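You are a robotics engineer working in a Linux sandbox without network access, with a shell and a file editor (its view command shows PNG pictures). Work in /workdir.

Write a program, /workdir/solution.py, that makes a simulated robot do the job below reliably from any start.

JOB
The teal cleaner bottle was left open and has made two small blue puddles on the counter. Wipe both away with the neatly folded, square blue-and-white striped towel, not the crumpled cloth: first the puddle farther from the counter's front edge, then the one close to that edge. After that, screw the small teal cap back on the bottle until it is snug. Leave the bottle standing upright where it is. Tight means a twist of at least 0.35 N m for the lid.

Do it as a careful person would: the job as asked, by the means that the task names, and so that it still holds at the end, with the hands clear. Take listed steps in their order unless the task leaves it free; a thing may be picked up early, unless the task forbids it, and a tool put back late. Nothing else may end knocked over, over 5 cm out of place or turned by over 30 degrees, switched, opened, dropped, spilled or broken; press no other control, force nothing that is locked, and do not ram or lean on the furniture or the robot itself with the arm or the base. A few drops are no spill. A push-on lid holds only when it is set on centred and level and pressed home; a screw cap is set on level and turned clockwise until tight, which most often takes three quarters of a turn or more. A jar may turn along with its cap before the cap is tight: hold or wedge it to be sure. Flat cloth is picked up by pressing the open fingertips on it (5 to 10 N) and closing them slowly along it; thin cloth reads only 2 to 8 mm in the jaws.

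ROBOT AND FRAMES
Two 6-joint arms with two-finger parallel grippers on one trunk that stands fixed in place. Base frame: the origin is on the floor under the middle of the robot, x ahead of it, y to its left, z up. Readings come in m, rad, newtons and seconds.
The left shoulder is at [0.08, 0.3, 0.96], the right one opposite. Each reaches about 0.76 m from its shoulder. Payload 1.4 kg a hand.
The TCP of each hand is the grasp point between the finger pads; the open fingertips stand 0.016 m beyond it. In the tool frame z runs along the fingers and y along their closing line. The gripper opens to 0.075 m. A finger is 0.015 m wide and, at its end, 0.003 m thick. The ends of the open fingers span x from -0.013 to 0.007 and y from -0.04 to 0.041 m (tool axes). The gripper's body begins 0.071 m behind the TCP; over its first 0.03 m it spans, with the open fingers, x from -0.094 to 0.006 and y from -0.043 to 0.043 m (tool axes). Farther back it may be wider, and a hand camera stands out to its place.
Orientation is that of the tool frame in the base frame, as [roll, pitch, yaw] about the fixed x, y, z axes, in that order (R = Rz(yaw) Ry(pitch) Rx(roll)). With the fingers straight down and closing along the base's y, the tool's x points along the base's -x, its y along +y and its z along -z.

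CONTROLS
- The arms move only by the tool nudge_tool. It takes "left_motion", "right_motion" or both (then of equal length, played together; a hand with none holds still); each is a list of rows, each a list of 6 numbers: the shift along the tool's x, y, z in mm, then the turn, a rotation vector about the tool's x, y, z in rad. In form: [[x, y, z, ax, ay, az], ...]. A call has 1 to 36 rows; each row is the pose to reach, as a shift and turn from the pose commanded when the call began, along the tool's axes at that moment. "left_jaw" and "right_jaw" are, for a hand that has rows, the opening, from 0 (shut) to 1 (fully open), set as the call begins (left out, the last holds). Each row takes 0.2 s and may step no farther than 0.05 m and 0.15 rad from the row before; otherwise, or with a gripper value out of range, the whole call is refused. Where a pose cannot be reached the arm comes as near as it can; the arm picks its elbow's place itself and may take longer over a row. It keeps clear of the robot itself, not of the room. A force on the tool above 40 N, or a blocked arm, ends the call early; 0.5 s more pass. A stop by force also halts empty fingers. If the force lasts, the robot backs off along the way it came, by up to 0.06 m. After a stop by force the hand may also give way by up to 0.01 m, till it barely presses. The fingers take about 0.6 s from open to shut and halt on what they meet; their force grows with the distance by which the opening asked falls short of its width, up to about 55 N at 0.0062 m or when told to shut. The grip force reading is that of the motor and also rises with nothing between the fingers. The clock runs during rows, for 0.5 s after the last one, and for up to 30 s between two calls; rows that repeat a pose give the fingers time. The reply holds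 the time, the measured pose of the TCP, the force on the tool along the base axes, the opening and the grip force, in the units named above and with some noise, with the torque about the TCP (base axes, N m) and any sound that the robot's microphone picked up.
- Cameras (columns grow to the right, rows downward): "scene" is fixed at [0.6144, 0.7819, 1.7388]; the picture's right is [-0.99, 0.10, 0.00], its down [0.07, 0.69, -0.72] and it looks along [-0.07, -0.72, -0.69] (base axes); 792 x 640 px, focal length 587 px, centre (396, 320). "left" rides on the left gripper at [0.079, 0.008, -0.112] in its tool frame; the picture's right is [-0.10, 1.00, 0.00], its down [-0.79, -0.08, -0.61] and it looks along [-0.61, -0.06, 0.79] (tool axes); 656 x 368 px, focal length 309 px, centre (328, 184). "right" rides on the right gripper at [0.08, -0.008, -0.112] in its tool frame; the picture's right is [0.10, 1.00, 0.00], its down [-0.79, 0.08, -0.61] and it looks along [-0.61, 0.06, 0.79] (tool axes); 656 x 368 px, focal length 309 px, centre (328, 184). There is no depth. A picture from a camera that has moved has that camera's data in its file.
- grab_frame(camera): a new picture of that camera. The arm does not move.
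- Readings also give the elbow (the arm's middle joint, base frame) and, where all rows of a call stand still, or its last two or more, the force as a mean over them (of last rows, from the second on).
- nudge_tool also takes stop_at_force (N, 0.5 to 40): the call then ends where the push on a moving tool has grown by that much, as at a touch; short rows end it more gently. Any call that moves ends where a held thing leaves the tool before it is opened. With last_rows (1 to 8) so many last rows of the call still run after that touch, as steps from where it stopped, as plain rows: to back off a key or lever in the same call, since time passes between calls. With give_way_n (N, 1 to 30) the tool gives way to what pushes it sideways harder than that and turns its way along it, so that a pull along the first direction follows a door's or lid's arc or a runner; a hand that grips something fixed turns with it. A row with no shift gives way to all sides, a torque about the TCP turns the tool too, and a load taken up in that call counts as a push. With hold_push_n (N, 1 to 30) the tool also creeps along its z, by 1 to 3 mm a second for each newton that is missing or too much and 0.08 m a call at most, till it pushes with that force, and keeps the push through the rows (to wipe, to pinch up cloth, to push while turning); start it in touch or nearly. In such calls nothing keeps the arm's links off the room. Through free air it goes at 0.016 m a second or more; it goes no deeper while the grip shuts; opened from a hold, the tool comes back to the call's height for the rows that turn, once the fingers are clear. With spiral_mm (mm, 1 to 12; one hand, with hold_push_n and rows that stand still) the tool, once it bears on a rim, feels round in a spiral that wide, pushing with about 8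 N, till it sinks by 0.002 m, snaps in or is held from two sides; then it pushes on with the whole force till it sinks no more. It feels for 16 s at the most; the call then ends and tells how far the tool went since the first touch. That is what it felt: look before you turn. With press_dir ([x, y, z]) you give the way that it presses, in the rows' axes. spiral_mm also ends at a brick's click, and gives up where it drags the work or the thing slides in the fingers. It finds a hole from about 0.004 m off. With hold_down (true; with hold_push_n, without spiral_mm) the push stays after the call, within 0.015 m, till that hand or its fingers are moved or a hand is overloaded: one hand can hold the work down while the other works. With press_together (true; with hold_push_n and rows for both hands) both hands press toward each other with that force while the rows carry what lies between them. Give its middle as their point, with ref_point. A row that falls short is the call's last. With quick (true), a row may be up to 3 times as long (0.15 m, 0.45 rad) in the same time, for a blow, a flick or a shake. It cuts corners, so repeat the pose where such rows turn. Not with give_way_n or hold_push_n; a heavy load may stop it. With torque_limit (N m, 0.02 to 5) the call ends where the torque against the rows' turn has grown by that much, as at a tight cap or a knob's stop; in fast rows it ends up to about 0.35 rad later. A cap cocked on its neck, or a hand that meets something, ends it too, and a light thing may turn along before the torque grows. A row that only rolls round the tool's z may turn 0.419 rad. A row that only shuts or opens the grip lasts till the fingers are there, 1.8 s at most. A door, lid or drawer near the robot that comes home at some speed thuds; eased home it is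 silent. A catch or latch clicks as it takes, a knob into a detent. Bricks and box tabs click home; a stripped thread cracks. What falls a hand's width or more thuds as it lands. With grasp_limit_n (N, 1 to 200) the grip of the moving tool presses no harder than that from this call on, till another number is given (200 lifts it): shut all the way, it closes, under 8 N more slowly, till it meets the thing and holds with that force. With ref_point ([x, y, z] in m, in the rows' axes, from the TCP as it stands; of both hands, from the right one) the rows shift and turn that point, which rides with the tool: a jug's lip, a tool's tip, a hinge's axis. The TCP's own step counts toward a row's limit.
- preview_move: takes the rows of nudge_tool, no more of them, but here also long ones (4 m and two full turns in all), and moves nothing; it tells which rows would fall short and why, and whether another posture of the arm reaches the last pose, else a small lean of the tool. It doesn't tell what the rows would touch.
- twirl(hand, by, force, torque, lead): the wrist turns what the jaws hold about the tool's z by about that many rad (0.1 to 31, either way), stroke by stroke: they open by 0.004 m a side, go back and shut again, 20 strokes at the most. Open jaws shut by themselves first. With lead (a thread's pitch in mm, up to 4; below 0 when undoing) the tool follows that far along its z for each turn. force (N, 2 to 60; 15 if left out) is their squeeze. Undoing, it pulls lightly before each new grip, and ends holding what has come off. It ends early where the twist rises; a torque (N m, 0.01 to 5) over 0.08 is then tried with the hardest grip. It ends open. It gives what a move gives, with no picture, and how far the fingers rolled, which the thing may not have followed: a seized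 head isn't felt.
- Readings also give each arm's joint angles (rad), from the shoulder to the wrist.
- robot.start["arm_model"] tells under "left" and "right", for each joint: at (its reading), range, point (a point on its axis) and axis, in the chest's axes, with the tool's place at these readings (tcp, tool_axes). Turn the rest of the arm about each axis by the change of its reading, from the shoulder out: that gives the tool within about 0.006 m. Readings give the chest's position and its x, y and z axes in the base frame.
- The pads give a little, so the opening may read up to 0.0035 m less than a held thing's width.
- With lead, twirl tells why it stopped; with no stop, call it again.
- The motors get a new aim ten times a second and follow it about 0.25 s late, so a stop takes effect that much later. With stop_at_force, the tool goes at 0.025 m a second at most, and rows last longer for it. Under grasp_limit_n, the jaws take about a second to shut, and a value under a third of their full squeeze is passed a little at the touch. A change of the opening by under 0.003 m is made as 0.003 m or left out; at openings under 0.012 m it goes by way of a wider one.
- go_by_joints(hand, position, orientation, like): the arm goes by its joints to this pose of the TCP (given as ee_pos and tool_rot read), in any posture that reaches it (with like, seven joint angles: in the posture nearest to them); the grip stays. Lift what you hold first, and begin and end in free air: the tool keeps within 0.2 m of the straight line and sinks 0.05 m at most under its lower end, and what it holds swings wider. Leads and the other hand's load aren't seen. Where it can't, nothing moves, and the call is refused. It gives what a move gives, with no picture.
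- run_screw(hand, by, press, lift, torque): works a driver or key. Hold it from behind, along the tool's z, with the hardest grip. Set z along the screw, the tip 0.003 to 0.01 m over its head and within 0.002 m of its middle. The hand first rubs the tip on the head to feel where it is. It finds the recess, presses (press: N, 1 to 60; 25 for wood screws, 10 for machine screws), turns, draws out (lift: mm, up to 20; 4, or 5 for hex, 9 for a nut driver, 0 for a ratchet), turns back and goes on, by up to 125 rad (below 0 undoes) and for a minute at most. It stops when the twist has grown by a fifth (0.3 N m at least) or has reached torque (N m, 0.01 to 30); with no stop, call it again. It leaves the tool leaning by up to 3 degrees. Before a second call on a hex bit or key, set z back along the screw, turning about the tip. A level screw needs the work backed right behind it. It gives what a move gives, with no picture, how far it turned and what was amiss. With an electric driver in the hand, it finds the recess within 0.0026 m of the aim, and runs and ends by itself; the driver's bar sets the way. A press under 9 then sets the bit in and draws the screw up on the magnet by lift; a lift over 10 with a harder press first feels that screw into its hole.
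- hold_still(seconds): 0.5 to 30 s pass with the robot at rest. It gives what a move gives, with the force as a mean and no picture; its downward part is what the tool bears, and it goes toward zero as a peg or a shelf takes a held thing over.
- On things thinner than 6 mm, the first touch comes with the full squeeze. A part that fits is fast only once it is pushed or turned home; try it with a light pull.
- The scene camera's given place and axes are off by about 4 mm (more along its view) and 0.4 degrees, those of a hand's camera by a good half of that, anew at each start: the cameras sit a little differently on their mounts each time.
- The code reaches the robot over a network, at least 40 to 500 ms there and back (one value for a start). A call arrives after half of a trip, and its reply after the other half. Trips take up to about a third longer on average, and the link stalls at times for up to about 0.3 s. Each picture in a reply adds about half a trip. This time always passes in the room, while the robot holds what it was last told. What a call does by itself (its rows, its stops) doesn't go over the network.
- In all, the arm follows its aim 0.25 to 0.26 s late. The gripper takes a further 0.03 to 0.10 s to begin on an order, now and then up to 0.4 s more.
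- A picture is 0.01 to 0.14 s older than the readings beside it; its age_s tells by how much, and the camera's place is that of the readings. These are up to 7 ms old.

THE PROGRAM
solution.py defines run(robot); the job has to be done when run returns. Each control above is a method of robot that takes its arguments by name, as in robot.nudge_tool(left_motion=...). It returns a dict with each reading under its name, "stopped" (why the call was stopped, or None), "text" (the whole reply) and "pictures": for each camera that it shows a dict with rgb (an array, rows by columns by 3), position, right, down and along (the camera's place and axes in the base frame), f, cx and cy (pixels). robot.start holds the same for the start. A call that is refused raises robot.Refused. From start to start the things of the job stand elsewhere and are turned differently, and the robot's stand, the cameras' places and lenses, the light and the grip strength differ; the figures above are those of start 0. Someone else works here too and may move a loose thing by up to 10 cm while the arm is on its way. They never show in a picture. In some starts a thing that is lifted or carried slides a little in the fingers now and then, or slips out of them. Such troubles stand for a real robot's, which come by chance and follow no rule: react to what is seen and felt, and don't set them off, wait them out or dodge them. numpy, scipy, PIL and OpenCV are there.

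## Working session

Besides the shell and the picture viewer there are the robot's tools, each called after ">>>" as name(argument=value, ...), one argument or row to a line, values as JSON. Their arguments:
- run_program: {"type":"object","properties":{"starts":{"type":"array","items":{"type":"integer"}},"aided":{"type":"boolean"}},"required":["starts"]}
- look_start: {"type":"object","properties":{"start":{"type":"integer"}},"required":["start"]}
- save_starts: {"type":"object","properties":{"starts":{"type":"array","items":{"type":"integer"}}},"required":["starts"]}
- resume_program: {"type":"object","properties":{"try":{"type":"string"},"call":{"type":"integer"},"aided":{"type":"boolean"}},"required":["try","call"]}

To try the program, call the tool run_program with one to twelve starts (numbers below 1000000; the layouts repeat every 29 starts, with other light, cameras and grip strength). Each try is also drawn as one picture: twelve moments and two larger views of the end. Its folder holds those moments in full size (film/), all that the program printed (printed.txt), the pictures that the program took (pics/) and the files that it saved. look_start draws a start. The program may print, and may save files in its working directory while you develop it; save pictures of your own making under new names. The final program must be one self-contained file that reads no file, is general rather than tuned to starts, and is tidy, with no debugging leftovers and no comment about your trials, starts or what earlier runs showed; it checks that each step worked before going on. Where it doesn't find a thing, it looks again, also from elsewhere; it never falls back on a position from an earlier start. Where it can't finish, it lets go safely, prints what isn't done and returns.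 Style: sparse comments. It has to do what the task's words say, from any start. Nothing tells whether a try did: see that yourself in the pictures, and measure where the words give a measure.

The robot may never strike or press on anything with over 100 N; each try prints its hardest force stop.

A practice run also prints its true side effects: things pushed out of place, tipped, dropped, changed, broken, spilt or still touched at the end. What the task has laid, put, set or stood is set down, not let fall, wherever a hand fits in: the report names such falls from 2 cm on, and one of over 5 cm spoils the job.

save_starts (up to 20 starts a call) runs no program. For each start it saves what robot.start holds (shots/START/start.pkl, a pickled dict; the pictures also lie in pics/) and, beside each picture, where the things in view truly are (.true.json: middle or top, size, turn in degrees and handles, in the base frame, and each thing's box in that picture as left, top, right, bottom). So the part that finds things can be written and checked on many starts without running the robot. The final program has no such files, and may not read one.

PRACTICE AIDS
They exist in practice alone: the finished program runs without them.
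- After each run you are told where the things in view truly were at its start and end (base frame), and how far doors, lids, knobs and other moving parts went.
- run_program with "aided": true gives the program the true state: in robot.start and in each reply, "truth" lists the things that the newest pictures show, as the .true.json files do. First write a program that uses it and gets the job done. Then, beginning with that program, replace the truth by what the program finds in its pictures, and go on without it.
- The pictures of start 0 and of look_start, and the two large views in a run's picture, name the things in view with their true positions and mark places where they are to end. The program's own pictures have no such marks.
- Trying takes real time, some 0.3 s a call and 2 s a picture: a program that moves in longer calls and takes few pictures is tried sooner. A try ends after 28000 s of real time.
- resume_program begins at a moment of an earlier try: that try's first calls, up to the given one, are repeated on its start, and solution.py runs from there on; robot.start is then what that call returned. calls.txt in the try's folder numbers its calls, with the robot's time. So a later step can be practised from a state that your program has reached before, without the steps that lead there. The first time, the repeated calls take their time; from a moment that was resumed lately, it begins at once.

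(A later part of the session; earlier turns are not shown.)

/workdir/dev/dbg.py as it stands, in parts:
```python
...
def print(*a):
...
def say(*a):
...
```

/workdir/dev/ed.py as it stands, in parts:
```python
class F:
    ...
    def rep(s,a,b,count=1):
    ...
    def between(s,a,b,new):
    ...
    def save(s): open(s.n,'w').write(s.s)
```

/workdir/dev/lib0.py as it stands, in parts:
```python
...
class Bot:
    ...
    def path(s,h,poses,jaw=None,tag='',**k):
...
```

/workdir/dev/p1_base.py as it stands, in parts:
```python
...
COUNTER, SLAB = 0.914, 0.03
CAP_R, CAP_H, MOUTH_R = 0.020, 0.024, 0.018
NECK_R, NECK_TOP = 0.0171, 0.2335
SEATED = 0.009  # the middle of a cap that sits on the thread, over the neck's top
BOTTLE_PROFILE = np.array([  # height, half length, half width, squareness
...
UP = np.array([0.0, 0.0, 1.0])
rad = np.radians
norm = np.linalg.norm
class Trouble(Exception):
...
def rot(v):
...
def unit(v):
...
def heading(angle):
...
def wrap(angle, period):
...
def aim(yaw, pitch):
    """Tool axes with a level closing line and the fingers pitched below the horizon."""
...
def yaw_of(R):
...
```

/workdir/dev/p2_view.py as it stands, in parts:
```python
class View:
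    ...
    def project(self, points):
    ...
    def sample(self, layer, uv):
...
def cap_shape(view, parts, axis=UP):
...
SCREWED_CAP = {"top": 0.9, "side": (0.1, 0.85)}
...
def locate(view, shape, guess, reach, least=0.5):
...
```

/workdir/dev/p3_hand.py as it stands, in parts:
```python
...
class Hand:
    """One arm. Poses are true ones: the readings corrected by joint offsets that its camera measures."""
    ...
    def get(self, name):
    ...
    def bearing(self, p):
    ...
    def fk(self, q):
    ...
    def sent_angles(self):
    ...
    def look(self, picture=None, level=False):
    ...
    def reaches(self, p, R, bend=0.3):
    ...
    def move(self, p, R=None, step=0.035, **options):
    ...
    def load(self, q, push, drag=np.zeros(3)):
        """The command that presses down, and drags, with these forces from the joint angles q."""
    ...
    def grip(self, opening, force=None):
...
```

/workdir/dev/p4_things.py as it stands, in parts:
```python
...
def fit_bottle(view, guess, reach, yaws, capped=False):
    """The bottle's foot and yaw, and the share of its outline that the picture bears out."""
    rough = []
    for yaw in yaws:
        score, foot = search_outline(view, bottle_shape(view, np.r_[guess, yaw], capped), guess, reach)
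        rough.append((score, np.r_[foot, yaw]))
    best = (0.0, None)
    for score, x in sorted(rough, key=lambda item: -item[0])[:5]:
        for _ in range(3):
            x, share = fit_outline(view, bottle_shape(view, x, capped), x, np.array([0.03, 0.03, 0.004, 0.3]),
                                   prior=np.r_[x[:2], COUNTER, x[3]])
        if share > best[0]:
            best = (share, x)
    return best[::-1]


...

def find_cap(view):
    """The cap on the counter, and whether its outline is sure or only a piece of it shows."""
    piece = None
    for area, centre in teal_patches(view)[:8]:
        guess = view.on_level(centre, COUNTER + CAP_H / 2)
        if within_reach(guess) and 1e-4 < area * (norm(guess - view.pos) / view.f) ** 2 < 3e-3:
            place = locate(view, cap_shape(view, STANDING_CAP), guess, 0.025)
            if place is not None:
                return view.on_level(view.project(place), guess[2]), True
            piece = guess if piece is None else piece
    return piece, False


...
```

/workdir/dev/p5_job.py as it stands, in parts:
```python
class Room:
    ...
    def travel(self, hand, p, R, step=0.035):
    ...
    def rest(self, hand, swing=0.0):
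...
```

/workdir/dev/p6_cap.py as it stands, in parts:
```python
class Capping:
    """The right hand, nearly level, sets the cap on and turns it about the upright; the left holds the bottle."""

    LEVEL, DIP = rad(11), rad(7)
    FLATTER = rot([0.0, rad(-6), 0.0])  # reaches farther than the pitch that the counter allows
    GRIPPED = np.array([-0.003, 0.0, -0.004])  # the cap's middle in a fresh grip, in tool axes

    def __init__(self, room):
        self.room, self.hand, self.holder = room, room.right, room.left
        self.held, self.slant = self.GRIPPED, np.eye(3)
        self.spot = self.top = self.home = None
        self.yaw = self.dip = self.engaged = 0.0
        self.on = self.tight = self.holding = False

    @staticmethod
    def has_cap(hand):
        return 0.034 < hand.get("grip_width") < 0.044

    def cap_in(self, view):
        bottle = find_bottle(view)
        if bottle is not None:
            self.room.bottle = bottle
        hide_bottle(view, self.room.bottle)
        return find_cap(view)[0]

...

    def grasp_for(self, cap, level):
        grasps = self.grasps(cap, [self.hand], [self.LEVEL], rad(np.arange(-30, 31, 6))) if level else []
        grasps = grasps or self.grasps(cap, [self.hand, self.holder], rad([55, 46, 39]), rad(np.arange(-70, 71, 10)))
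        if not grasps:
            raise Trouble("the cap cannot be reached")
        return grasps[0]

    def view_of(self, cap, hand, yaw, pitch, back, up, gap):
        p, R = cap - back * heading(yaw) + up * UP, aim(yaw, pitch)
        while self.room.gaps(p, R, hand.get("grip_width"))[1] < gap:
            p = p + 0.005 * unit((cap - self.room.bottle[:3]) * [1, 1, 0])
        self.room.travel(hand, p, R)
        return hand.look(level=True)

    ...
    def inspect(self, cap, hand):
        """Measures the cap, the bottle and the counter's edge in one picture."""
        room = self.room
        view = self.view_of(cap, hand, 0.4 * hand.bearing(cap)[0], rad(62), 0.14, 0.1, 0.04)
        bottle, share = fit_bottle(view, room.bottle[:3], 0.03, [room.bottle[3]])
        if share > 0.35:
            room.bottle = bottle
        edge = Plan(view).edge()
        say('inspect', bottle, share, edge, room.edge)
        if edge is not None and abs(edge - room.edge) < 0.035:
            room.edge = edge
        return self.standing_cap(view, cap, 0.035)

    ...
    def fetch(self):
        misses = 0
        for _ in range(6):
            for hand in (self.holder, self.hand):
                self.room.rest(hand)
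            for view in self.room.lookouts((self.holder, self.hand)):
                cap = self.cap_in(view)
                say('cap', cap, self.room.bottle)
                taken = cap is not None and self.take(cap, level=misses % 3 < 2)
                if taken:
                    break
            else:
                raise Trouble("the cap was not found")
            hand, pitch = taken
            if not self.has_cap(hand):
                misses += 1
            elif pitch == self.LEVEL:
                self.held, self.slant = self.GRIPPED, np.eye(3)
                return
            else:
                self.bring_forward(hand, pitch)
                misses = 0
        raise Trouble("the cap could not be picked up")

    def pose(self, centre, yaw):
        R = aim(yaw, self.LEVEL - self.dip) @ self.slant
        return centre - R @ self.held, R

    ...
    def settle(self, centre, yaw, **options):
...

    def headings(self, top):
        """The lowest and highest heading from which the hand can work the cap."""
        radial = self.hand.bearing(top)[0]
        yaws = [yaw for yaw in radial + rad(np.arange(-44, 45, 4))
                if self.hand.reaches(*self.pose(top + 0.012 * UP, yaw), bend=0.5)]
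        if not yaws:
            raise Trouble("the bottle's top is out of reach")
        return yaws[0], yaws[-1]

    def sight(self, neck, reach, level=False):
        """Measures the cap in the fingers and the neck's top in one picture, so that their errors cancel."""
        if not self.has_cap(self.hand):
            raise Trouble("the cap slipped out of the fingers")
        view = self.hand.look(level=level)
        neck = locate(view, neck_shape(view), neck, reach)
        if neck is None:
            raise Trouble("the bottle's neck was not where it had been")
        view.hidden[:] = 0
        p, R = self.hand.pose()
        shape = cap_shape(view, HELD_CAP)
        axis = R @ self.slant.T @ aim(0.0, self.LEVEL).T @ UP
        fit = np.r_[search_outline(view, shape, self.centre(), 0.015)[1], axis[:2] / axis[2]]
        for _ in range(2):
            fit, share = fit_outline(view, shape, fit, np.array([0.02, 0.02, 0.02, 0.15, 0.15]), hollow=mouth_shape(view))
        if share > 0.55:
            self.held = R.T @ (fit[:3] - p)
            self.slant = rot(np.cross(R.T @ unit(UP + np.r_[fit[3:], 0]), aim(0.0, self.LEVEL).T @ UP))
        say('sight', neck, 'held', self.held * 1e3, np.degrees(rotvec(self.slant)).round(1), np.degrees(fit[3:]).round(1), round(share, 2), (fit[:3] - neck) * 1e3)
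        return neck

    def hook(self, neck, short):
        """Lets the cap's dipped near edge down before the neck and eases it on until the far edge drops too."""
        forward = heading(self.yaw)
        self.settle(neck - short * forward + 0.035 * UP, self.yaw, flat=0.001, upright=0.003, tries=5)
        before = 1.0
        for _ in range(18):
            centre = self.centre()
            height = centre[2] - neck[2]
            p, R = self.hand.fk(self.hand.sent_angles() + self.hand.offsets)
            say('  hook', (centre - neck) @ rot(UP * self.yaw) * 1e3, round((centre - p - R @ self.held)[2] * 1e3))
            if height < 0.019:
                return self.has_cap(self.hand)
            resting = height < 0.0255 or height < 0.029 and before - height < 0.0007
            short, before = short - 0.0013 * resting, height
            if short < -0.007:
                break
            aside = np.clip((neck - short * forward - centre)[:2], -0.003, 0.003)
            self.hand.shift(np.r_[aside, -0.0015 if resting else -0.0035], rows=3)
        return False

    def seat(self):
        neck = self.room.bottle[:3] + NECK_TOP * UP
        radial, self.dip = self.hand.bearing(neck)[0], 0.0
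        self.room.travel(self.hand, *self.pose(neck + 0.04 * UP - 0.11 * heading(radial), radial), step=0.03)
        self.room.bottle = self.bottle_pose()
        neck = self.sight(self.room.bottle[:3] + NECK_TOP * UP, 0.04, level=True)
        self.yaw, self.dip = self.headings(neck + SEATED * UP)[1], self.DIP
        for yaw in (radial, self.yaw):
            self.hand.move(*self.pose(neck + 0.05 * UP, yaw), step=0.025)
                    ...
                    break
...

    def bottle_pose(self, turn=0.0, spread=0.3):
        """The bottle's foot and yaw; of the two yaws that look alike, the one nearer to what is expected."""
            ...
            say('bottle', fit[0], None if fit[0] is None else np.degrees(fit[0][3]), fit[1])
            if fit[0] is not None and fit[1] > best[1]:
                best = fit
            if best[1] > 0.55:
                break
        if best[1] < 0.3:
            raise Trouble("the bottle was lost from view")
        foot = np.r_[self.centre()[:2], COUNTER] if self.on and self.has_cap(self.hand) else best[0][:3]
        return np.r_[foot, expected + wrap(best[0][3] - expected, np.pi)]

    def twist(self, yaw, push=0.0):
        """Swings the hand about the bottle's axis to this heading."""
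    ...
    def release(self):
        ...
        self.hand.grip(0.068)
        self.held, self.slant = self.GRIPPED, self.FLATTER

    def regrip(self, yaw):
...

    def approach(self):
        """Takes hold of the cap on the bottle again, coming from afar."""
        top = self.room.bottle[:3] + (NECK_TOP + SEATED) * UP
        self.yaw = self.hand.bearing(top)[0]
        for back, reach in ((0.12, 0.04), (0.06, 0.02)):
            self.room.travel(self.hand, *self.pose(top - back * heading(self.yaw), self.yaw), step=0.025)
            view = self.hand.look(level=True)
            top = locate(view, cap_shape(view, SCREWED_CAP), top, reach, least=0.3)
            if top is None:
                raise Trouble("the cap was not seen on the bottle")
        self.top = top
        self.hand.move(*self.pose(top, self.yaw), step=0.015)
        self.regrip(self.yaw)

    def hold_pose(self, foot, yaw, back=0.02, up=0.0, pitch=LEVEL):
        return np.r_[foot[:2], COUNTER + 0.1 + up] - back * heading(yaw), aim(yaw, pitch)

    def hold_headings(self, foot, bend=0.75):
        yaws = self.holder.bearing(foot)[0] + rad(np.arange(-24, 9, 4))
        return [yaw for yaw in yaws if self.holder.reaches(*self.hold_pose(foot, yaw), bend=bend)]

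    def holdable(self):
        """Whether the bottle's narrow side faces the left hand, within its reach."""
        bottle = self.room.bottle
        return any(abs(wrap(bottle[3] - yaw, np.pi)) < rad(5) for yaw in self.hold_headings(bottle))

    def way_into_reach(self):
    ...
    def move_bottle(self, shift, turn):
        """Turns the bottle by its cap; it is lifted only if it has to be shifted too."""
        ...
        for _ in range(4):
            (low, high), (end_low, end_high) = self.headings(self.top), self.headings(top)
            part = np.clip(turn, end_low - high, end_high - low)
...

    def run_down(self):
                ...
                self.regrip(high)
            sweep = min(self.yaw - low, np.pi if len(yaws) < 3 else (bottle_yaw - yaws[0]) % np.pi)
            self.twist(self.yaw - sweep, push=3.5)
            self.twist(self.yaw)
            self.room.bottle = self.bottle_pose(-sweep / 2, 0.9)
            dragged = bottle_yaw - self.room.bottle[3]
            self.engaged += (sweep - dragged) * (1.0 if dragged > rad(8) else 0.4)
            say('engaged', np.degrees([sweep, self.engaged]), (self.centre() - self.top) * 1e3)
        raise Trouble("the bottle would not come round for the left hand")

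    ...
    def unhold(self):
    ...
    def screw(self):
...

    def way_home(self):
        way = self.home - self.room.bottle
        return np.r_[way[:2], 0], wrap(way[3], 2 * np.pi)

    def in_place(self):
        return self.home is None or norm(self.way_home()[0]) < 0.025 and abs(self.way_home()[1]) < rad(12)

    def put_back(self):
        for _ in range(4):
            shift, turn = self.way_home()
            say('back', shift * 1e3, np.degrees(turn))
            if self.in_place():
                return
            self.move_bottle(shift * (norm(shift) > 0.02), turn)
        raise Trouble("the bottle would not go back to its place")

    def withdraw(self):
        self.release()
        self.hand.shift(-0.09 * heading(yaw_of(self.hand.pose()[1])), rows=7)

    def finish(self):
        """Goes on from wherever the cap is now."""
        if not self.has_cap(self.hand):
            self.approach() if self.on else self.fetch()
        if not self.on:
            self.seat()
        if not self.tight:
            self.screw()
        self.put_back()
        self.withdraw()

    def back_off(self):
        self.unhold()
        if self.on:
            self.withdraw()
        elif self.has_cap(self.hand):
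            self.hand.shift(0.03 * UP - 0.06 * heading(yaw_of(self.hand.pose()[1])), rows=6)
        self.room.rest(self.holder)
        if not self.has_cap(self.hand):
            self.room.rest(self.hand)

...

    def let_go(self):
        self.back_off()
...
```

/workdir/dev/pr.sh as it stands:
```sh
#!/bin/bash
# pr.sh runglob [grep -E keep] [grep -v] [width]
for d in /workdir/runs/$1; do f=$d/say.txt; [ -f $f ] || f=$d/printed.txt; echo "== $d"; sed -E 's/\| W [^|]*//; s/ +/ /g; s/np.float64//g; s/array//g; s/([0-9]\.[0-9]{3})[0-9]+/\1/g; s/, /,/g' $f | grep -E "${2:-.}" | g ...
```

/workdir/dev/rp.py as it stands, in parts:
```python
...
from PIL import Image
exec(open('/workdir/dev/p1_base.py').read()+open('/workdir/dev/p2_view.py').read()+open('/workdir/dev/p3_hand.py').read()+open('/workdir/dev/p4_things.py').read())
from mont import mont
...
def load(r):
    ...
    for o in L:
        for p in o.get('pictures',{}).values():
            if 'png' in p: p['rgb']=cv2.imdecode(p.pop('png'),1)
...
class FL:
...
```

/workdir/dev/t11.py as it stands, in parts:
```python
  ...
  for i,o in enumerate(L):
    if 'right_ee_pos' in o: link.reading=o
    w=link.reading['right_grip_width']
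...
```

View /workdir/dev/v.png

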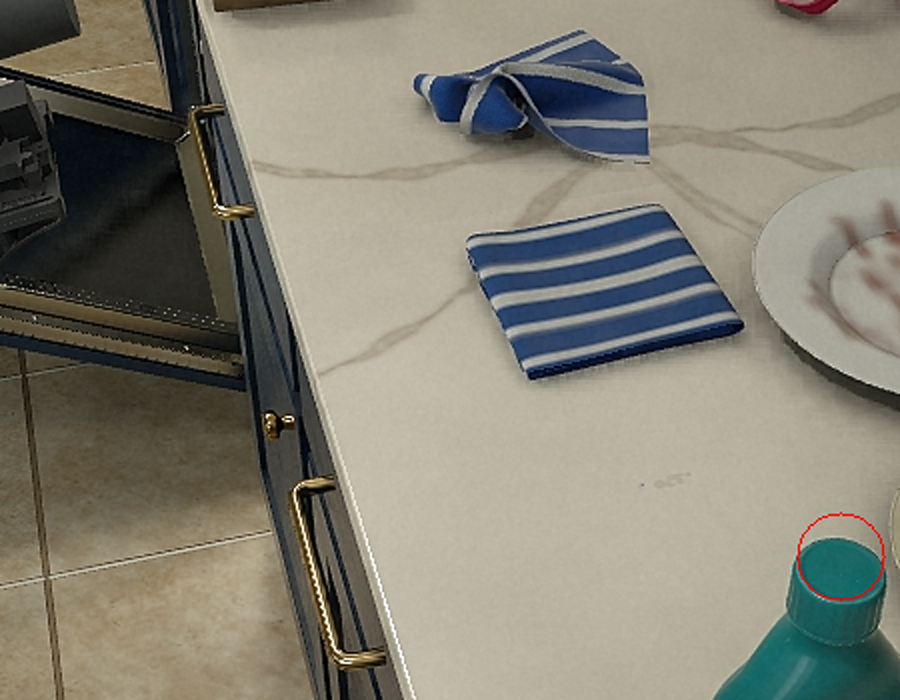

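```bash
cd /workdir/dev; python3 - <<'E'
import pickle,glob,numpy as np
for d in sorted(glob.glob('/workdir/runs/02[01]_*')+glob.glob('/workdir/runs/01[89]_*')):
    L=pickle.load(open(d+'/log.pkl','rb'))
    last={};out=[]
    for i,o in enumerate(L):
        for x in o.get('truth',[]):
            k=x['name'];c=np.array(x.get('centre',x.get('top',[0,0,0])))
            same=[y for y in o['truth'] if y['name']==k]
            if len(same)>1: continue
            if k in last and np.linalg.norm(c-last[k])>0.015 and k not in('folded tea towel',):
                held=0.03<o.get('right_grip_width',0.036)<0.045
                if not(held and k in('lid','cleaner bottle')): out.append((i,k,np.round(c-last[k],3).tolist()))
            last[k]=c
    print(d[-12:],out[:5])
L=pickle.load(open('/workdir/runs/021_start28/log.pkl','rb'))
print([(i,L[i].get('right_grip_width')) for i in range(98,104)])
print([x['name'] for x in L[0]['truth']])
E
```

```text
s/018_start1 []
/018_start12 []
s/018_start2 []
s/019_start0 []
/019_start10 []
/019_start11 []
s/019_start2 []
/019_start21 []
s/019_start4 []
/020_start14 []
/020_start15 []
/020_start16 []
/020_start17 []
/020_start18 []
/020_start19 []
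/020_start22 []
s/020_start3 []
s/020_start6 []
s/020_start7 []
s/020_start8 []
s/020_start9 []
/021_start13 []
/021_start17 []
/021_start23 []
/021_start24 []
/021_start25 []
/021_start26 []
/021_start27 []
/021_start28 []
s/021_start6 []
s/021_start9 []
[(98, None), (99, 0.0677), (100, 0.0677), (101, 0.0677), (102, 0.0677), (103, 0.0321)]
['folded tea towel', 'cleaner bottle', 'lid', 'utensil drawer', 'towel drawer', 'dish cloth', 'mug']
```

```bash
cd /workdir/dev; python3 - <<'E'
from rp import *
L=load('021_start28/')
h=Hand(FL(L[0]),'right')
for pitch in (4,7,9,11,12,14,16,18):
    out=[]
    for dz in (0.012,0.039,0.05):
        for bend in (0.3,0.5,0.7):
            d=max(d for d in np.arange(0.5,0.72,0.002) if h.reaches(np.r_[h.shoulder,1.1475+dz]+(d+0.004)*heading(0.3),aim(0.3,rad(pitch)),bend))
            out.append(round(d,3))
    print(pitch,out)
E
```

```text
4 [np.float64(0.698), np.float64(0.692), np.float64(0.682), np.float64(0.68), np.float64(0.676), np.float64(0.664), np.float64(0.672), np.float64(0.668), np.float64(0.656)]
7 [np.float64(0.686), np.float64(0.682), np.float64(0.67), np.float64(0.668), np.float64(0.664), np.float64(0.652), np.float64(0.66), np.float64(0.656), np.float64(0.644)]
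9 [np.float64(0.678), np.float64(0.674), np.float64(0.662), np.float64(0.66), np.float64(0.654), np.float64(0.644), np.float64(0.652), np.float64(0.646), np.float64(0.634)]
11 [np.float64(0.67), np.float64(0.666), np.float64(0.654), np.float64(0.65), np.float64(0.646), np.float64(0.634), np.float64(0.642), np.float64(0.636), np.float64(0.624)]
12 [np.float64(0.666), np.float64(0.662), np.float64(0.65), np.float64(0.646), np.float64(0.64), np.float64(0.628), np.float64(0.638), np.float64(0.632), np.float64(0.62)]
14 [np.float64(0.658), np.float64(0.652), np.float64(0.64), np.float64(0.636), np.float64(0.632), np.float64(0.62), np.float64(0.628), np.float64(0.622), np.float64(0.61)]
16 [np.float64(0.648), np.float64(0.642), np.float64(0.632), np.float64(0.626), np.float64(0.62), np.float64(0.608), np.float64(0.616), np.float64(0.612), np.float64(0.598)]
18 [np.float64(0.638), np.float64(0.632), np.float64(0.622), np.float64(0.616), np.float64(0.61), np.float64(0.598), np.float64(0.606), np.float64(0.6), np.float64(0.588)]
```

```bash
cd /workdir/dev; ./pr.sh '02[01]_start*' '> bottle' '^$' 130 | python3 -c "
import sys,re,numpy as np
for l in sys.stdin:
    if l.startswith('=='): run=l.split('/')[-1].strip(); continue
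    v=[float(x) for x in re.findall(r'-?\d+\.\d*',l)]
    if len(v)>=10:
        e=[v[0]-v[6],v[1]-v[7],v[2]-.914,(v[4]-v[9]+90)%180-90,v[5]]
        if abs(e[3])>6 or abs(e[2])>0.018 or np.hypot(*e[:2])>0.025 or e[4]<0.45: print(run,l.split()[0],np.round(e,3))
    else: print(run,l[:60])
"
```

```text
020_start14 <100> [-4.000e-03  5.000e-03  1.500e-02  5.014e+00  3.900e-01]
020_start14 <135> [ 1.3000e-02 -7.0000e-03  0.0000e+00  1.0315e+01  6.1900e-01]
020_start14 <206> [ 1.400e-02 -6.000e-03 -1.000e-03  6.687e+00  5.620e-01]
020_start14 <236> [-9.000e-03  1.000e-03 -1.000e-03  6.644e+00  4.830e-01]
020_start15 <177> [ 0.023  0.027 -0.047  1.653  0.404]
020_start15 <191> [-1.8000e-02  2.4000e-02 -6.0000e-03  1.3757e+01  1.5600e-01]
020_start16 <112> [-0.021 -0.011 -0.018 -2.071  0.635]
020_start16 <125> [-0.022 -0.013 -0.021 -3.451  0.648]
020_start18 <132> [-1.000e-03  1.400e-02 -1.900e-02  2.315e+00  4.830e-01]
020_start18 <134> [ 7.000e-03 -1.500e-02  1.000e-03  7.379e+00  5.710e-01]
020_start18 <269> [ 0.     0.004 -0.014 -2.158  0.424]
020_start7 <92> [ 0.     0.013 -0.018  1.251  0.522]
020_start7 <94> [ 0.083 -0.095 -0.071 54.88   0.492]
020_start7 <229> [-1.0000e-03  0.0000e+00 -7.0000e-03  1.5873e+01  4.9400e-01]
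021_start17 <156> [ 0.003 -0.015 -0.02   1.744  0.615]
021_start17 <218> [ 0.003 -0.013 -0.02   1.323  0.716]
021_start17 <245> [ 0.002 -0.013 -0.019 -0.363  0.934]
021_start23 <135> [ 0.022 -0.015 -0.006  3.52   0.655]
021_start23 <221> [-0.018  0.011 -0.014  9.483  0.453]
021_start23 <223> [ 1.700e-02 -1.100e-02 -3.000e-03 -6.246e+00  6.000e-01]
021_start23 <241> [ 0.013 -0.022  0.075  8.654  0.479]
021_start24 <278> [ 0.004  0.006 -0.014 -1.295  0.391]
021_start25 <108> [-0.009 -0.002 -0.02   1.122  0.552]
021_start25 <118> [-0.027  0.012 -0.026  8.637  0.453]
021_start25 <125> [ 1.300e-02 -1.200e-02 -4.000e-03  8.615e+00  5.710e-01]
021_start26 <145> [-5.000e-03  2.000e-03  1.300e-02  2.302e+00  3.220e-01]
021_start26 <147> [ 0.0000e+00 -7.0000e-03  2.0000e-03  1.5577e+01  5.9600e-01]
021_start26 <237> [-1.000e-03  6.000e-03  6.000e-03  2.373e+00  4.390e-01]
021_start26 <254> [ 4.0000e-03  5.0000e-03  1.4000e-02 -2.9605e+01  3.2500e-01]
021_start27 <168> [ 0.015 -0.023  0.     3.422  0.444]
021_start27 <274> [-1.0000e-03 -7.0000e-03  3.8000e-02 -1.4081e+01  1.7500e-01]
021_start27 <276> [ 8.000e-03 -8.000e-03 -2.000e-03  6.477e+00  6.340e-01]
021_start27 <319> [ 1.700e-02  1.000e-03 -6.000e-03 -7.155e+00  4.230e-01]
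021_start28 <69> [-0.01  -0.012  0.003  2.183  0.4  ]
021_start28 <94> [-2.000e-03 -7.000e-03  2.500e-02 -5.714e+00  6.370e-01]
021_start6 <335> [ 1.70e-02 -1.20e-02 -5.00e-03 -6.36e+00  6.09e-01]
021_start6 <372> [ 0.008  0.004 -0.005 -0.384  0.419]
021_start9 <361> [ 2.000e-03  4.500e-02 -1.300e-02  7.406e+00  4.630e-01]
```

```bash
cd /workdir/dev; cp p6_cap.py p6_021.txt; cat ed.py; python3 - <<'E'
from ed import F
f=F('p6_cap.py')
f.rep('''    LEVEL, DIP = rad(11), rad(7)
    FLATTER = rot([0.0, rad(-6), 0.0])  # reaches farther than the pitch that the counter allows
    GRIPPED = np.array([-0.003, 0.0, -0.004])  # the cap's middle in a fresh grip, in tool axes
''','''    STEEP, FLAT, DIP = rad(11), rad(5), rad(7)
    GRIPPED = np.array([-0.003, 0.0, -0.004])  # the cap's middle in a fresh grip, in tool axes
    TOOL_UP = np.array([-1.0, 0.0, 0.0])  # of a level hand
''')
f.rep('''        self.held, self.slant = self.GRIPPED, np.eye(3)
        self.spot = self.top''','''        self.fresh_grip(self.FLAT)
        self.spot = self.top''')
f.rep('''    @staticmethod
    def has_cap(hand):''','''    def fresh_grip(self, pitch):
        self.held, self.slant = self.GRIPPED, rot([0.0, pitch, 0.0])

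    @staticmethod
    def has_cap(hand):''')
f.rep('''    def grasp_for(self, cap, level):
        grasps = self.grasps(cap, [self.hand], [self.LEVEL], rad(np.arange(-30, 31, 6))) if level else []
''','''    def level_pitch(self):
        """The steepest of the level grasps from which the arm still dips the cap over the neck."""
        radial = self.hand.bearing(self.room.bottle)[0]
        over = self.room.bottle[:3] + (NECK_TOP + 0.04) * UP + 0.025 * heading(radial)
        return next((pitch for pitch in np.linspace(self.STEEP, self.FLAT, 4)
                     if self.hand.reaches(over, aim(radial, pitch + self.DIP), bend=0.5)), self.FLAT)

    def grasp_for(self, cap, level):
        grasps = self.grasps(cap, [self.hand], [self.level_pitch()], rad(np.arange(-30, 31, 6))) if level else []
''')
f.rep('''        p, R = cap - back * heading(yaw) + up * UP, aim(yaw, pitch)
        while self''','''        p, R = cap - back * heading(yaw) + up * UP, aim(yaw, pitch)
        while hand.bearing(p)[1] > 0.4 and not hand.reaches(p, R, bend=0.6):
            p = p - 0.01 * heading(hand.bearing(p)[0])
        while self''')
f.rep('''        if share > 0.35:
            room.bottle = bottle
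''','''        if share > 0.1 and abs(bottle[2] - COUNTER) < 0.011 and norm(bottle[:2] - room.bottle[:2]) < 0.035:
            room.bottle[:2] = bottle[:2]
''')
f.rep('''            elif pitch == self.LEVEL:
                self.held, self.slant = self.GRIPPED, np.eye(3)
                return''','''            elif pitch <= self.STEEP:
                self.fresh_grip(pitch)
                return''')
f.rep("R = aim(yaw, self.LEVEL - self.dip) @ self.slant","R = aim(yaw, self.dip) @ self.slant")
f.between('    def headings(self, top):','    def sight(','''    def headings(self, top, rise=0.012):
        """The headings, from low to high, from which the hand can work the cap."""
        yaws = self.hand.bearing(top)[0] + rad(np.arange(-44, 45, 4))
        return [yaw for yaw in yaws if self.hand.reaches(*self.pose(top + rise * UP, yaw), bend=0.5)]

    def sweep(self, top):
        yaws = self.headings(top)
        if len(yaws) < 3:
            raise Trouble("the bottle's top is out of reach")
        return yaws[0], yaws[-1]

''')
f.rep("axis = R @ self.slant.T @ aim(0.0, self.LEVEL).T @ UP","axis = R @ self.slant.T @ self.TOOL_UP")
f.rep("np.r_[fit[3:], 0]), aim(0.0, self.LEVEL).T @ UP))","np.r_[fit[3:], 0]), self.TOOL_UP))")
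f.between('    def hook(self','    def bottle_pose(','''    def hook(self, neck, ahead):
        """Lets the cap's dipped far edge down behind the neck and draws it back until the near edge drops too."""
        forward = heading(self.yaw)
        self.settle(neck + ahead * forward + 0.035 * UP, self.yaw, flat=0.001, upright=0.003, tries=5)
        before = 1.0
        for _ in range(18):
            centre = self.centre()
            height = centre[2] - neck[2]
            p, R = self.hand.fk(self.hand.sent_angles() + self.hand.offsets)
            say('  hook', (centre - neck) @ rot(UP * self.yaw) * 1e3, round((centre - p - R @ self.held)[2] * 1e3))
            if height < 0.019:
                return True
            resting = height < 0.0255 or height < 0.029 and before - height < 0.0007
            ahead, before = ahead - 0.0013 * resting, height
            if ahead < -0.007 or not self.has_cap(self.hand):
                break
            aside = np.clip((neck + ahead * forward - centre)[:2], -0.003, 0.003)
            self.hand.shift(np.r_[aside, -0.0015 if resting else -0.0035], rows=3)
        return False

    def press_home(self, neck):
        """Levels the cap and presses it down; tells whether it sits on the thread."""
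        self.top, self.dip = np.r_[(self.centre() + neck)[:2] / 2, neck[2] + SEATED], 0.0
        self.twist(self.yaw, push=2.0)
        say('seated', (self.centre() - self.top) * 1e3)
        return self.has_cap(self.hand) and abs(self.centre()[2] - self.top[2]) < 0.007

    def dip_over(self, neck):
        """Chooses the dip, and a heading that leaves room for a long first turn."""
        self.yaw = self.hand.bearing(neck)[0]
        for self.dip in np.linspace(self.DIP, self.DIP / 2, 4):
            yaws = self.headings(neck + 0.005 * heading(self.yaw), rise=0.038)
            if yaws:
                self.yaw = max(self.yaw, yaws[-1] - rad(4) * (len(yaws) < 20))
                return

    def seat(self):
        neck = self.room.bottle[:3] + NECK_TOP * UP
        radial, self.dip = self.hand.bearing(neck)[0], 0.0
        self.room.travel(self.hand, *self.pose(neck + 0.04 * UP - 0.11 * heading(radial), radial), step=0.03)
        self.room.bottle = self.bottle_pose()
        neck = self.sight(self.room.bottle[:3] + NECK_TOP * UP, 0.04, level=True)
        self.hand.move(*self.pose(neck + 0.052 * UP - 0.07 * heading(radial), radial), step=0.025)
        self.hand.move(*self.pose(neck + 0.05 * UP, radial), step=0.025)
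        for ahead in (0.004, 0.006, 0.004, 0.008):
            self.dip_over(neck)
            say('dip', np.degrees([self.dip, self.yaw - radial]))
            self.hand.move(*self.pose(neck + 0.046 * UP, self.yaw), step=0.02)
            for _ in range(3):
                self.settle(neck + 0.003 * heading(self.yaw) + 0.039 * UP, self.yaw, flat=0.002, upright=0.004, tries=4)
                before, neck = neck, self.sight(neck, 0.02)
                if norm(neck - before) < 0.004:
                    break
            if self.hook(neck, ahead) and self.press_home(neck):
                self.on, self.engaged = True, 0.0
                self.room.bottle[:2] = self.top[:2]
                if self.home is None:
                    self.home = self.room.bottle.copy()
                return
            self.lift_off(neck)
        raise Trouble("the cap would not go over the neck")

    def lift_off(self, neck):
        for _ in range(5):
            if self.centre()[2] < neck[2] + 0.036:
                self.hand.shift(0.016 * UP)

''')
f.rep('''            if fit[0] is not None and fit[1] > best[1]:
                best = fit
            if best[1] > 0.55:
                break''','''            if fit[0] is not None and fit[1] > best[1]:
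                best = fit
            if best[1] > 0.45:
                break''')
f.rep('''        foot = np.r_[self.centre()[:2], COUNTER] if self.on and self.has_cap(self.hand) else best[0][:3]
        return np.r_[foot, expected''','''        foot = self.centre() if self.on and self.has_cap(self.hand) else best[0]
        return np.r_[foot[:2], COUNTER, expected''')
f.rep("        self.held, self.slant = self.GRIPPED, self.FLATTER\n","        self.fresh_grip(self.FLAT)\n")
f.between('    def approach(self):','    def hold_pose(','''    def approach(self):
        """Looks at the bottle's top from afar and takes hold of the cap; tells whether it was there."""
        top = self.room.bottle[:3] + (NECK_TOP + SEATED) * UP
        self.yaw, self.dip = self.hand.bearing(top)[0], 0.0
        self.hand.grip(0.068)
        self.fresh_grip(self.FLAT)
        for back, reach in ((0.12, 0.04), (0.06, 0.02)):
            self.room.travel(self.hand, *self.pose(top - back * heading(self.yaw), self.yaw), step=0.025)
            view = self.hand.look(level=True)
            rise = teal_rise(view, top)
            say('rise', rise * 1e3)
            self.on = self.tight or 0.01 < rise < 0.03
            if not self.on and rise < 0.02:
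                return False
            top[2] = COUNTER + NECK_TOP + (SEATED if self.on else PERCHED)
            top = locate(view, cap_shape(view, SCREWED_CAP), top, reach, least=0.3)
            if top is None:
                raise Trouble("the cap was not seen on the bottle")
        self.top, self.room.bottle[:2] = top, top[:2]
        self.hand.move(*self.pose(top, self.yaw), step=0.015)
        self.regrip(self.yaw)
        if not self.on:
            self.lift_off(top - PERCHED * UP)
        return True

''')
f.rep("pitch=LEVEL):","pitch=STEEP):")
s=open('p6_cap.py').read()
f.between('    def way_home(self):','    def let_go(','''    def way_home(self):
        way = self.home - self.room.bottle
        return np.r_[way[:2], 0], wrap(way[3], 2 * np.pi)

    def in_place(self, distance=0.04, angle=rad(20)):
        return self.home is None or norm(self.way_home()[0]) < distance and abs(self.way_home()[1]) < angle

    def put_back(self):
        for _ in range(4):
            say('back', self.way_home()[0] * 1e3, np.degrees(self.way_home()[1]))
            if self.in_place(0.022, rad(10)):
                break
            if not self.has_cap(self.hand):
                self.approach()
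            shift, turn = self.way_home()
            self.move_bottle(shift * (norm(shift) > 0.02), turn)
        self.recover()
        if not self.in_place():
            raise Trouble("the bottle is not back in its place")

    def finish(self):
        """Goes on from wherever the cap is now."""
        if not self.tight:
            if not self.has_cap(self.hand) and not (self.spot and self.approach()):
                self.fetch()
            if not self.on:
                self.seat()
            self.screw()
        self.put_back()

    def back_off(self):
        self.unhold()
        neck = self.room.bottle[:3] + NECK_TOP * UP
        carrying = self.has_cap(self.hand) and not self.on
        if norm(self.centre() - neck) < 0.08:
            self.lift_off(neck) if carrying else self.release()
            self.hand.shift(-0.09 * heading(yaw_of(self.hand.pose()[1])), rows=7)
        self.room.rest(self.holder)
        if not carrying:
            self.room.rest(self.hand)

    def recover(self):
        self.back_off()
        self.room.bottle = self.bottle_pose(0.0, 1.5)

''')
f.rep("        self.room.bottle = self.bottle_pose()\n\n    def way_home","        self.room.bottle = self.bottle_pose()\n\n    def way_home")
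f.save()
import re
s=open('p6_cap.py').read()
s=s.replace("self.headings(self.top), self.headings(top)","self.sweep(self.top), self.sweep(top)").replace("self.headings(self.top)","self.sweep(self.top)")
s=s.replace("sweep = min(self.yaw","stroke = min(self.yaw").replace("self.yaw - sweep, push","self.yaw - stroke, push").replace("(-sweep / 2","(-stroke / 2").replace("(sweep - dragged)","(stroke - dragged)").replace("[sweep, self.engaged]","[stroke, self.engaged]")
open('p6_cap.py','w').write(s)
f=F('p1_base.py')
f.rep("SEATED = 0.009  # the middle of a cap that sits on the thread, over the neck's top","SEATED, PERCHED = 0.009, 0.026  # the cap's middle over the neck's top: on the thread, and merely resting there")
f.save()
f=F('p4_things.py')
f.rep('''        if share > best[0]:
            best''','''        if share > best[0] and abs(x[2] - COUNTER) < 0.028:
            best''')
f.rep('''def find_cap(view):''','''def teal_rise(view, top):
    """How far the teal reaches over the bare neck's top, in a picture taken from the side."""
    toward = unit((view.pos - top) * [1, 1, 0])
    rises, across = np.arange(-0.03, 0.06, 0.001), np.linspace(-0.03, 0.03, 21)
    points = (np.r_[top[:2], COUNTER + NECK_TOP] + CAP_R * toward
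              + rises[:, None, None] * UP + across[:, None] * np.cross(UP, toward))
    teal = view.sample(view.tint, view.project(points)) > 0.5
    return rises[0] + 0.001 * np.sum(teal.sum(1) >= 5)


def find_cap(view):''')
f.rep('''    """The cap on the counter, and whether its outline is sure or only a piece of it shows."""''','''    """The cap on the counter, or else a teal patch that may be a piece of it."""''')
f.rep("guess[2]), True","guess[2])")
f.rep("    return piece, False","    return piece")
f.save()
F('p6_cap.py').rep("return find_cap(view)[0]","return find_cap(view)").save()
E
grep -n "sweep\|headings(" p6_cap.py; python3 - <<'E'
import sys; sys.path.insert(0,'/workdir/dev')
from rp import *
import re
for run in ('021_start28/','021_start17/','020_start19/'):
    L=load(run)
    txt=open('/workdir/runs/'+run+'say.txt').read()
    print(run,[l[:50] for l in txt.split('\n') if 'Trouble' in l][:1],[l.split('|')[0][:70] for l in txt.split('\n') if 'regrip' in l][-4:])
E
```

```text
class F:
    def __init__(s,n): s.n=n; s.s=open(n).read()
    def rep(s,a,b,count=1):
        assert s.s.count(a)==count,(s.s.count(a),a)
        s.s=s.s.replace(a,b); return s
    def between(s,a,b,new):
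        i=s.s.index(a);j=s.s.index(b,i) if b else len(s.s)
        s.s=s.s[:i]+new+s.s[j:]; return s
    def save(s): open(s.n,'w').write(s.s)
171:    def headings(self, top, rise=0.012):
176:    def sweep(self, top):
177:        yaws = self.headings(top)
234:            yaws = self.headings(neck + 0.005 * heading(self.yaw), rise=0.038)
351:    def hold_headings(self, foot, bend=0.75):
358:        return any(abs(wrap(bottle[3] - yaw, np.pi)) < rad(5) for yaw in self.hold_headings(bottle))
366:            yaws = self.hold_headings(foot, bend=0.95)
406:            (low, high), (end_low, end_high) = self.sweep(self.top), self.sweep(top)
426:            yaws, bottle_yaw = self.hold_headings(self.room.bottle), self.room.bottle[3]
431:            low, high = self.sweep(self.top)
478:            low, high = self.sweep(self.top)
495:        high = self.sweep(self.top)[1]
021_start28/ ['Trouble: the fingers missed the cap on the bottle.'] ['<116> regrip [ 0.6668 -0.0447  1.1522] [ 0.6748 -0.0416  1.1513] ', '<135> regrip [ 0.6663 -0.0454  1.152 ] [ 0.6741 -0.0421  1.1512] ', '<154> regrip [ 0.6657 -0.0442  1.1517] [ 0.674  -0.0414  1.1515] ', '<173> regrip [ 0.6668 -0.045   1.1519] [ 0.6734 -0.042   1.1512] ']
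021_start17/ ['Trouble: the bottle slipped while it was moved.'] ['<191> regrip [ 0.6115 -0.1801  1.1502] [ 0.6142 -0.1732  1.1562] ', '<222> regrip [ 0.6127 -0.1739  1.1555] [ 0.6115 -0.1801  1.1502] ', '<253> regrip [ 0.6425 -0.1876  1.1558] [ 0.6443 -0.1872  1.1557] ', '<259> regrip [ 0.6421 -0.1879  1.1555] [ 0.6425 -0.1876  1.1558] ']
020_start19/ ['Trouble: the bottle slipped while it was moved.'] ['<177> regrip [ 0.5101 -0.1992  1.16  ] [ 0.5115 -0.1965  1.1608] ', '<207> regrip [ 0.5157 -0.1975  1.16  ] [ 0.517  -0.1948  1.1598] ', '<217> regrip [ 0.5134 -0.1978  1.1595] [ 0.5157 -0.1975  1.16  ] ', '<225> regrip [ 0.5152 -0.1945  1.1592] [ 0.5134 -0.1978  1.1595] ']
```

```bash
cd /workdir/dev; python3 - <<'E'
from rp import *
for run in ('021_start28/','021_start17/','020_start19/','019_start21/','021_start6/'):
    L=load(run)
    link=FL(L[0]);h=Hand(link,'right');T={}
    out=[]
    for i,o in enumerate(L):
        if 'right_ee_pos' in o: link.reading=o
        for x in o.get('truth',[]): T[x['name']]=x
        if 'right' in o.get('pictures',{}):
            b=np.array(T['cleaner bottle']['centre']);c=np.array(T['lid']['centre'])
            d=norm(h.pose()[0][:2]-b[:2])
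            v=h.look(o['pictures']['right'],level=d>0.04)
            if 0.04<d<0.15 and h.pose()[0][2]>1.1:
                out.append((i,round(d,2),round(teal_rise(v,b)*1e3),'true',round((c[2]+0.012-1.1475)*1e3) if norm(c[:2]-b[:2])<0.01 else 0))
    print(run,str(out).replace('np.float64',''))
E
```

```text
021_start28/ [(111, (0.1), -1, 'true', 40), (130, (0.1), -1, 'true', 40), (149, (0.1), -2, 'true', 40), (168, (0.1), -2, 'true', 40)]
021_start17/ [(67, (0.11), 33, 'true', 0), (248, (0.12), 20, 'true', 18), (250, (0.06), 19, 'true', 18)]
020_start19/ [(67, (0.11), 23, 'true', 0), (202, (0.12), 30, 'true', 18), (204, (0.07), 30, 'true', 18)]
019_start21/ [(27, (0.1), 15, 'true', 0), (100, (0.11), 18, 'true', 20), (102, (0.05), 18, 'true', 20)]
021_start6/ [(67, (0.1), 29, 'true', 0), (174, (0.09), 27, 'true', 0)]
```

```bash
cd /workdir/dev; python3 - <<'E'
from rp import *
ims=[]
for run,i in (('021_start28/',111),('020_start19/',202),('020_start19/',204),('021_start28/',113)):
    L=load(run); ims.append(L[i]['pictures']['right']['rgb'])
Image.fromarray(np.vstack([np.hstack(ims[:2]),np.hstack(ims[2:])])).save('v.png')
E
```

```text
(no output)
```

View /workdir/dev/v.png

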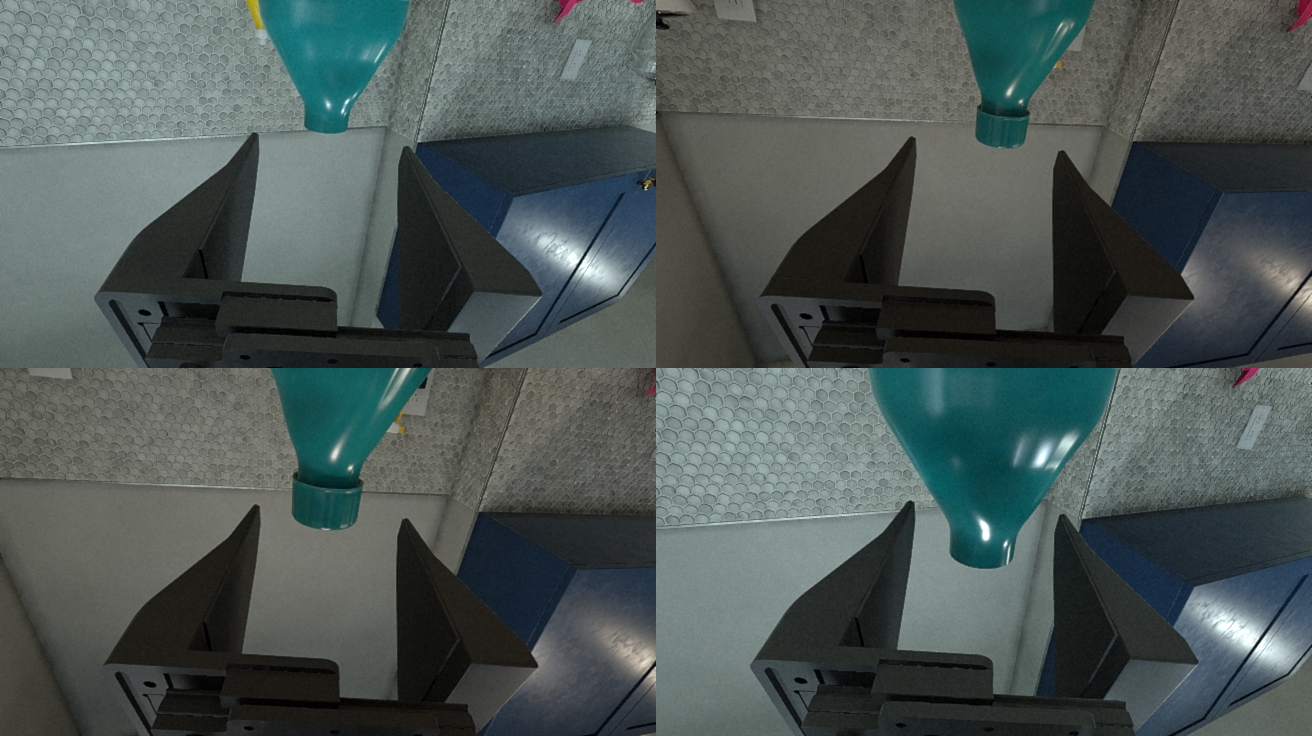

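```bash
cd /workdir/dev; python3 - <<'E'
from ed import F
f=F('p6_cap.py')
f.rep('''            self.on = self.tight or 0.01 < rise < 0.03
            if not self.on and rise < 0.02:
                return False
            top[2] = COUNTER + NECK_TOP + (SEATED if self.on else PERCHED)
''','''            if rise < 0.009 and not self.tight:
                self.on = False
                return False
            top[2] = COUNTER + NECK_TOP + np.clip(rise - CAP_H / 2, SEATED, PERCHED)
''')
f.rep('''        self.top, self.room.bottle[:2] = top, top[:2]
''','''        self.top, self.room.bottle[:2] = top, top[:2]
        self.on = self.tight or top[2] < COUNTER + NECK_TOP + (SEATED + PERCHED) / 2
''')
f.rep('''        if not self.on:
            self.lift_off(top - PERCHED * UP)
''','''        if not self.on:
            self.lift_off(top - PERCHED * UP)
        elif self.home is None:
            self.home = self.room.bottle.copy()
''')
f.save()
E
./mk.sh p4_things.py p5_job.py p6_cap.py p7_run.py skip.py dbg.py
```

```text
(no output)
```

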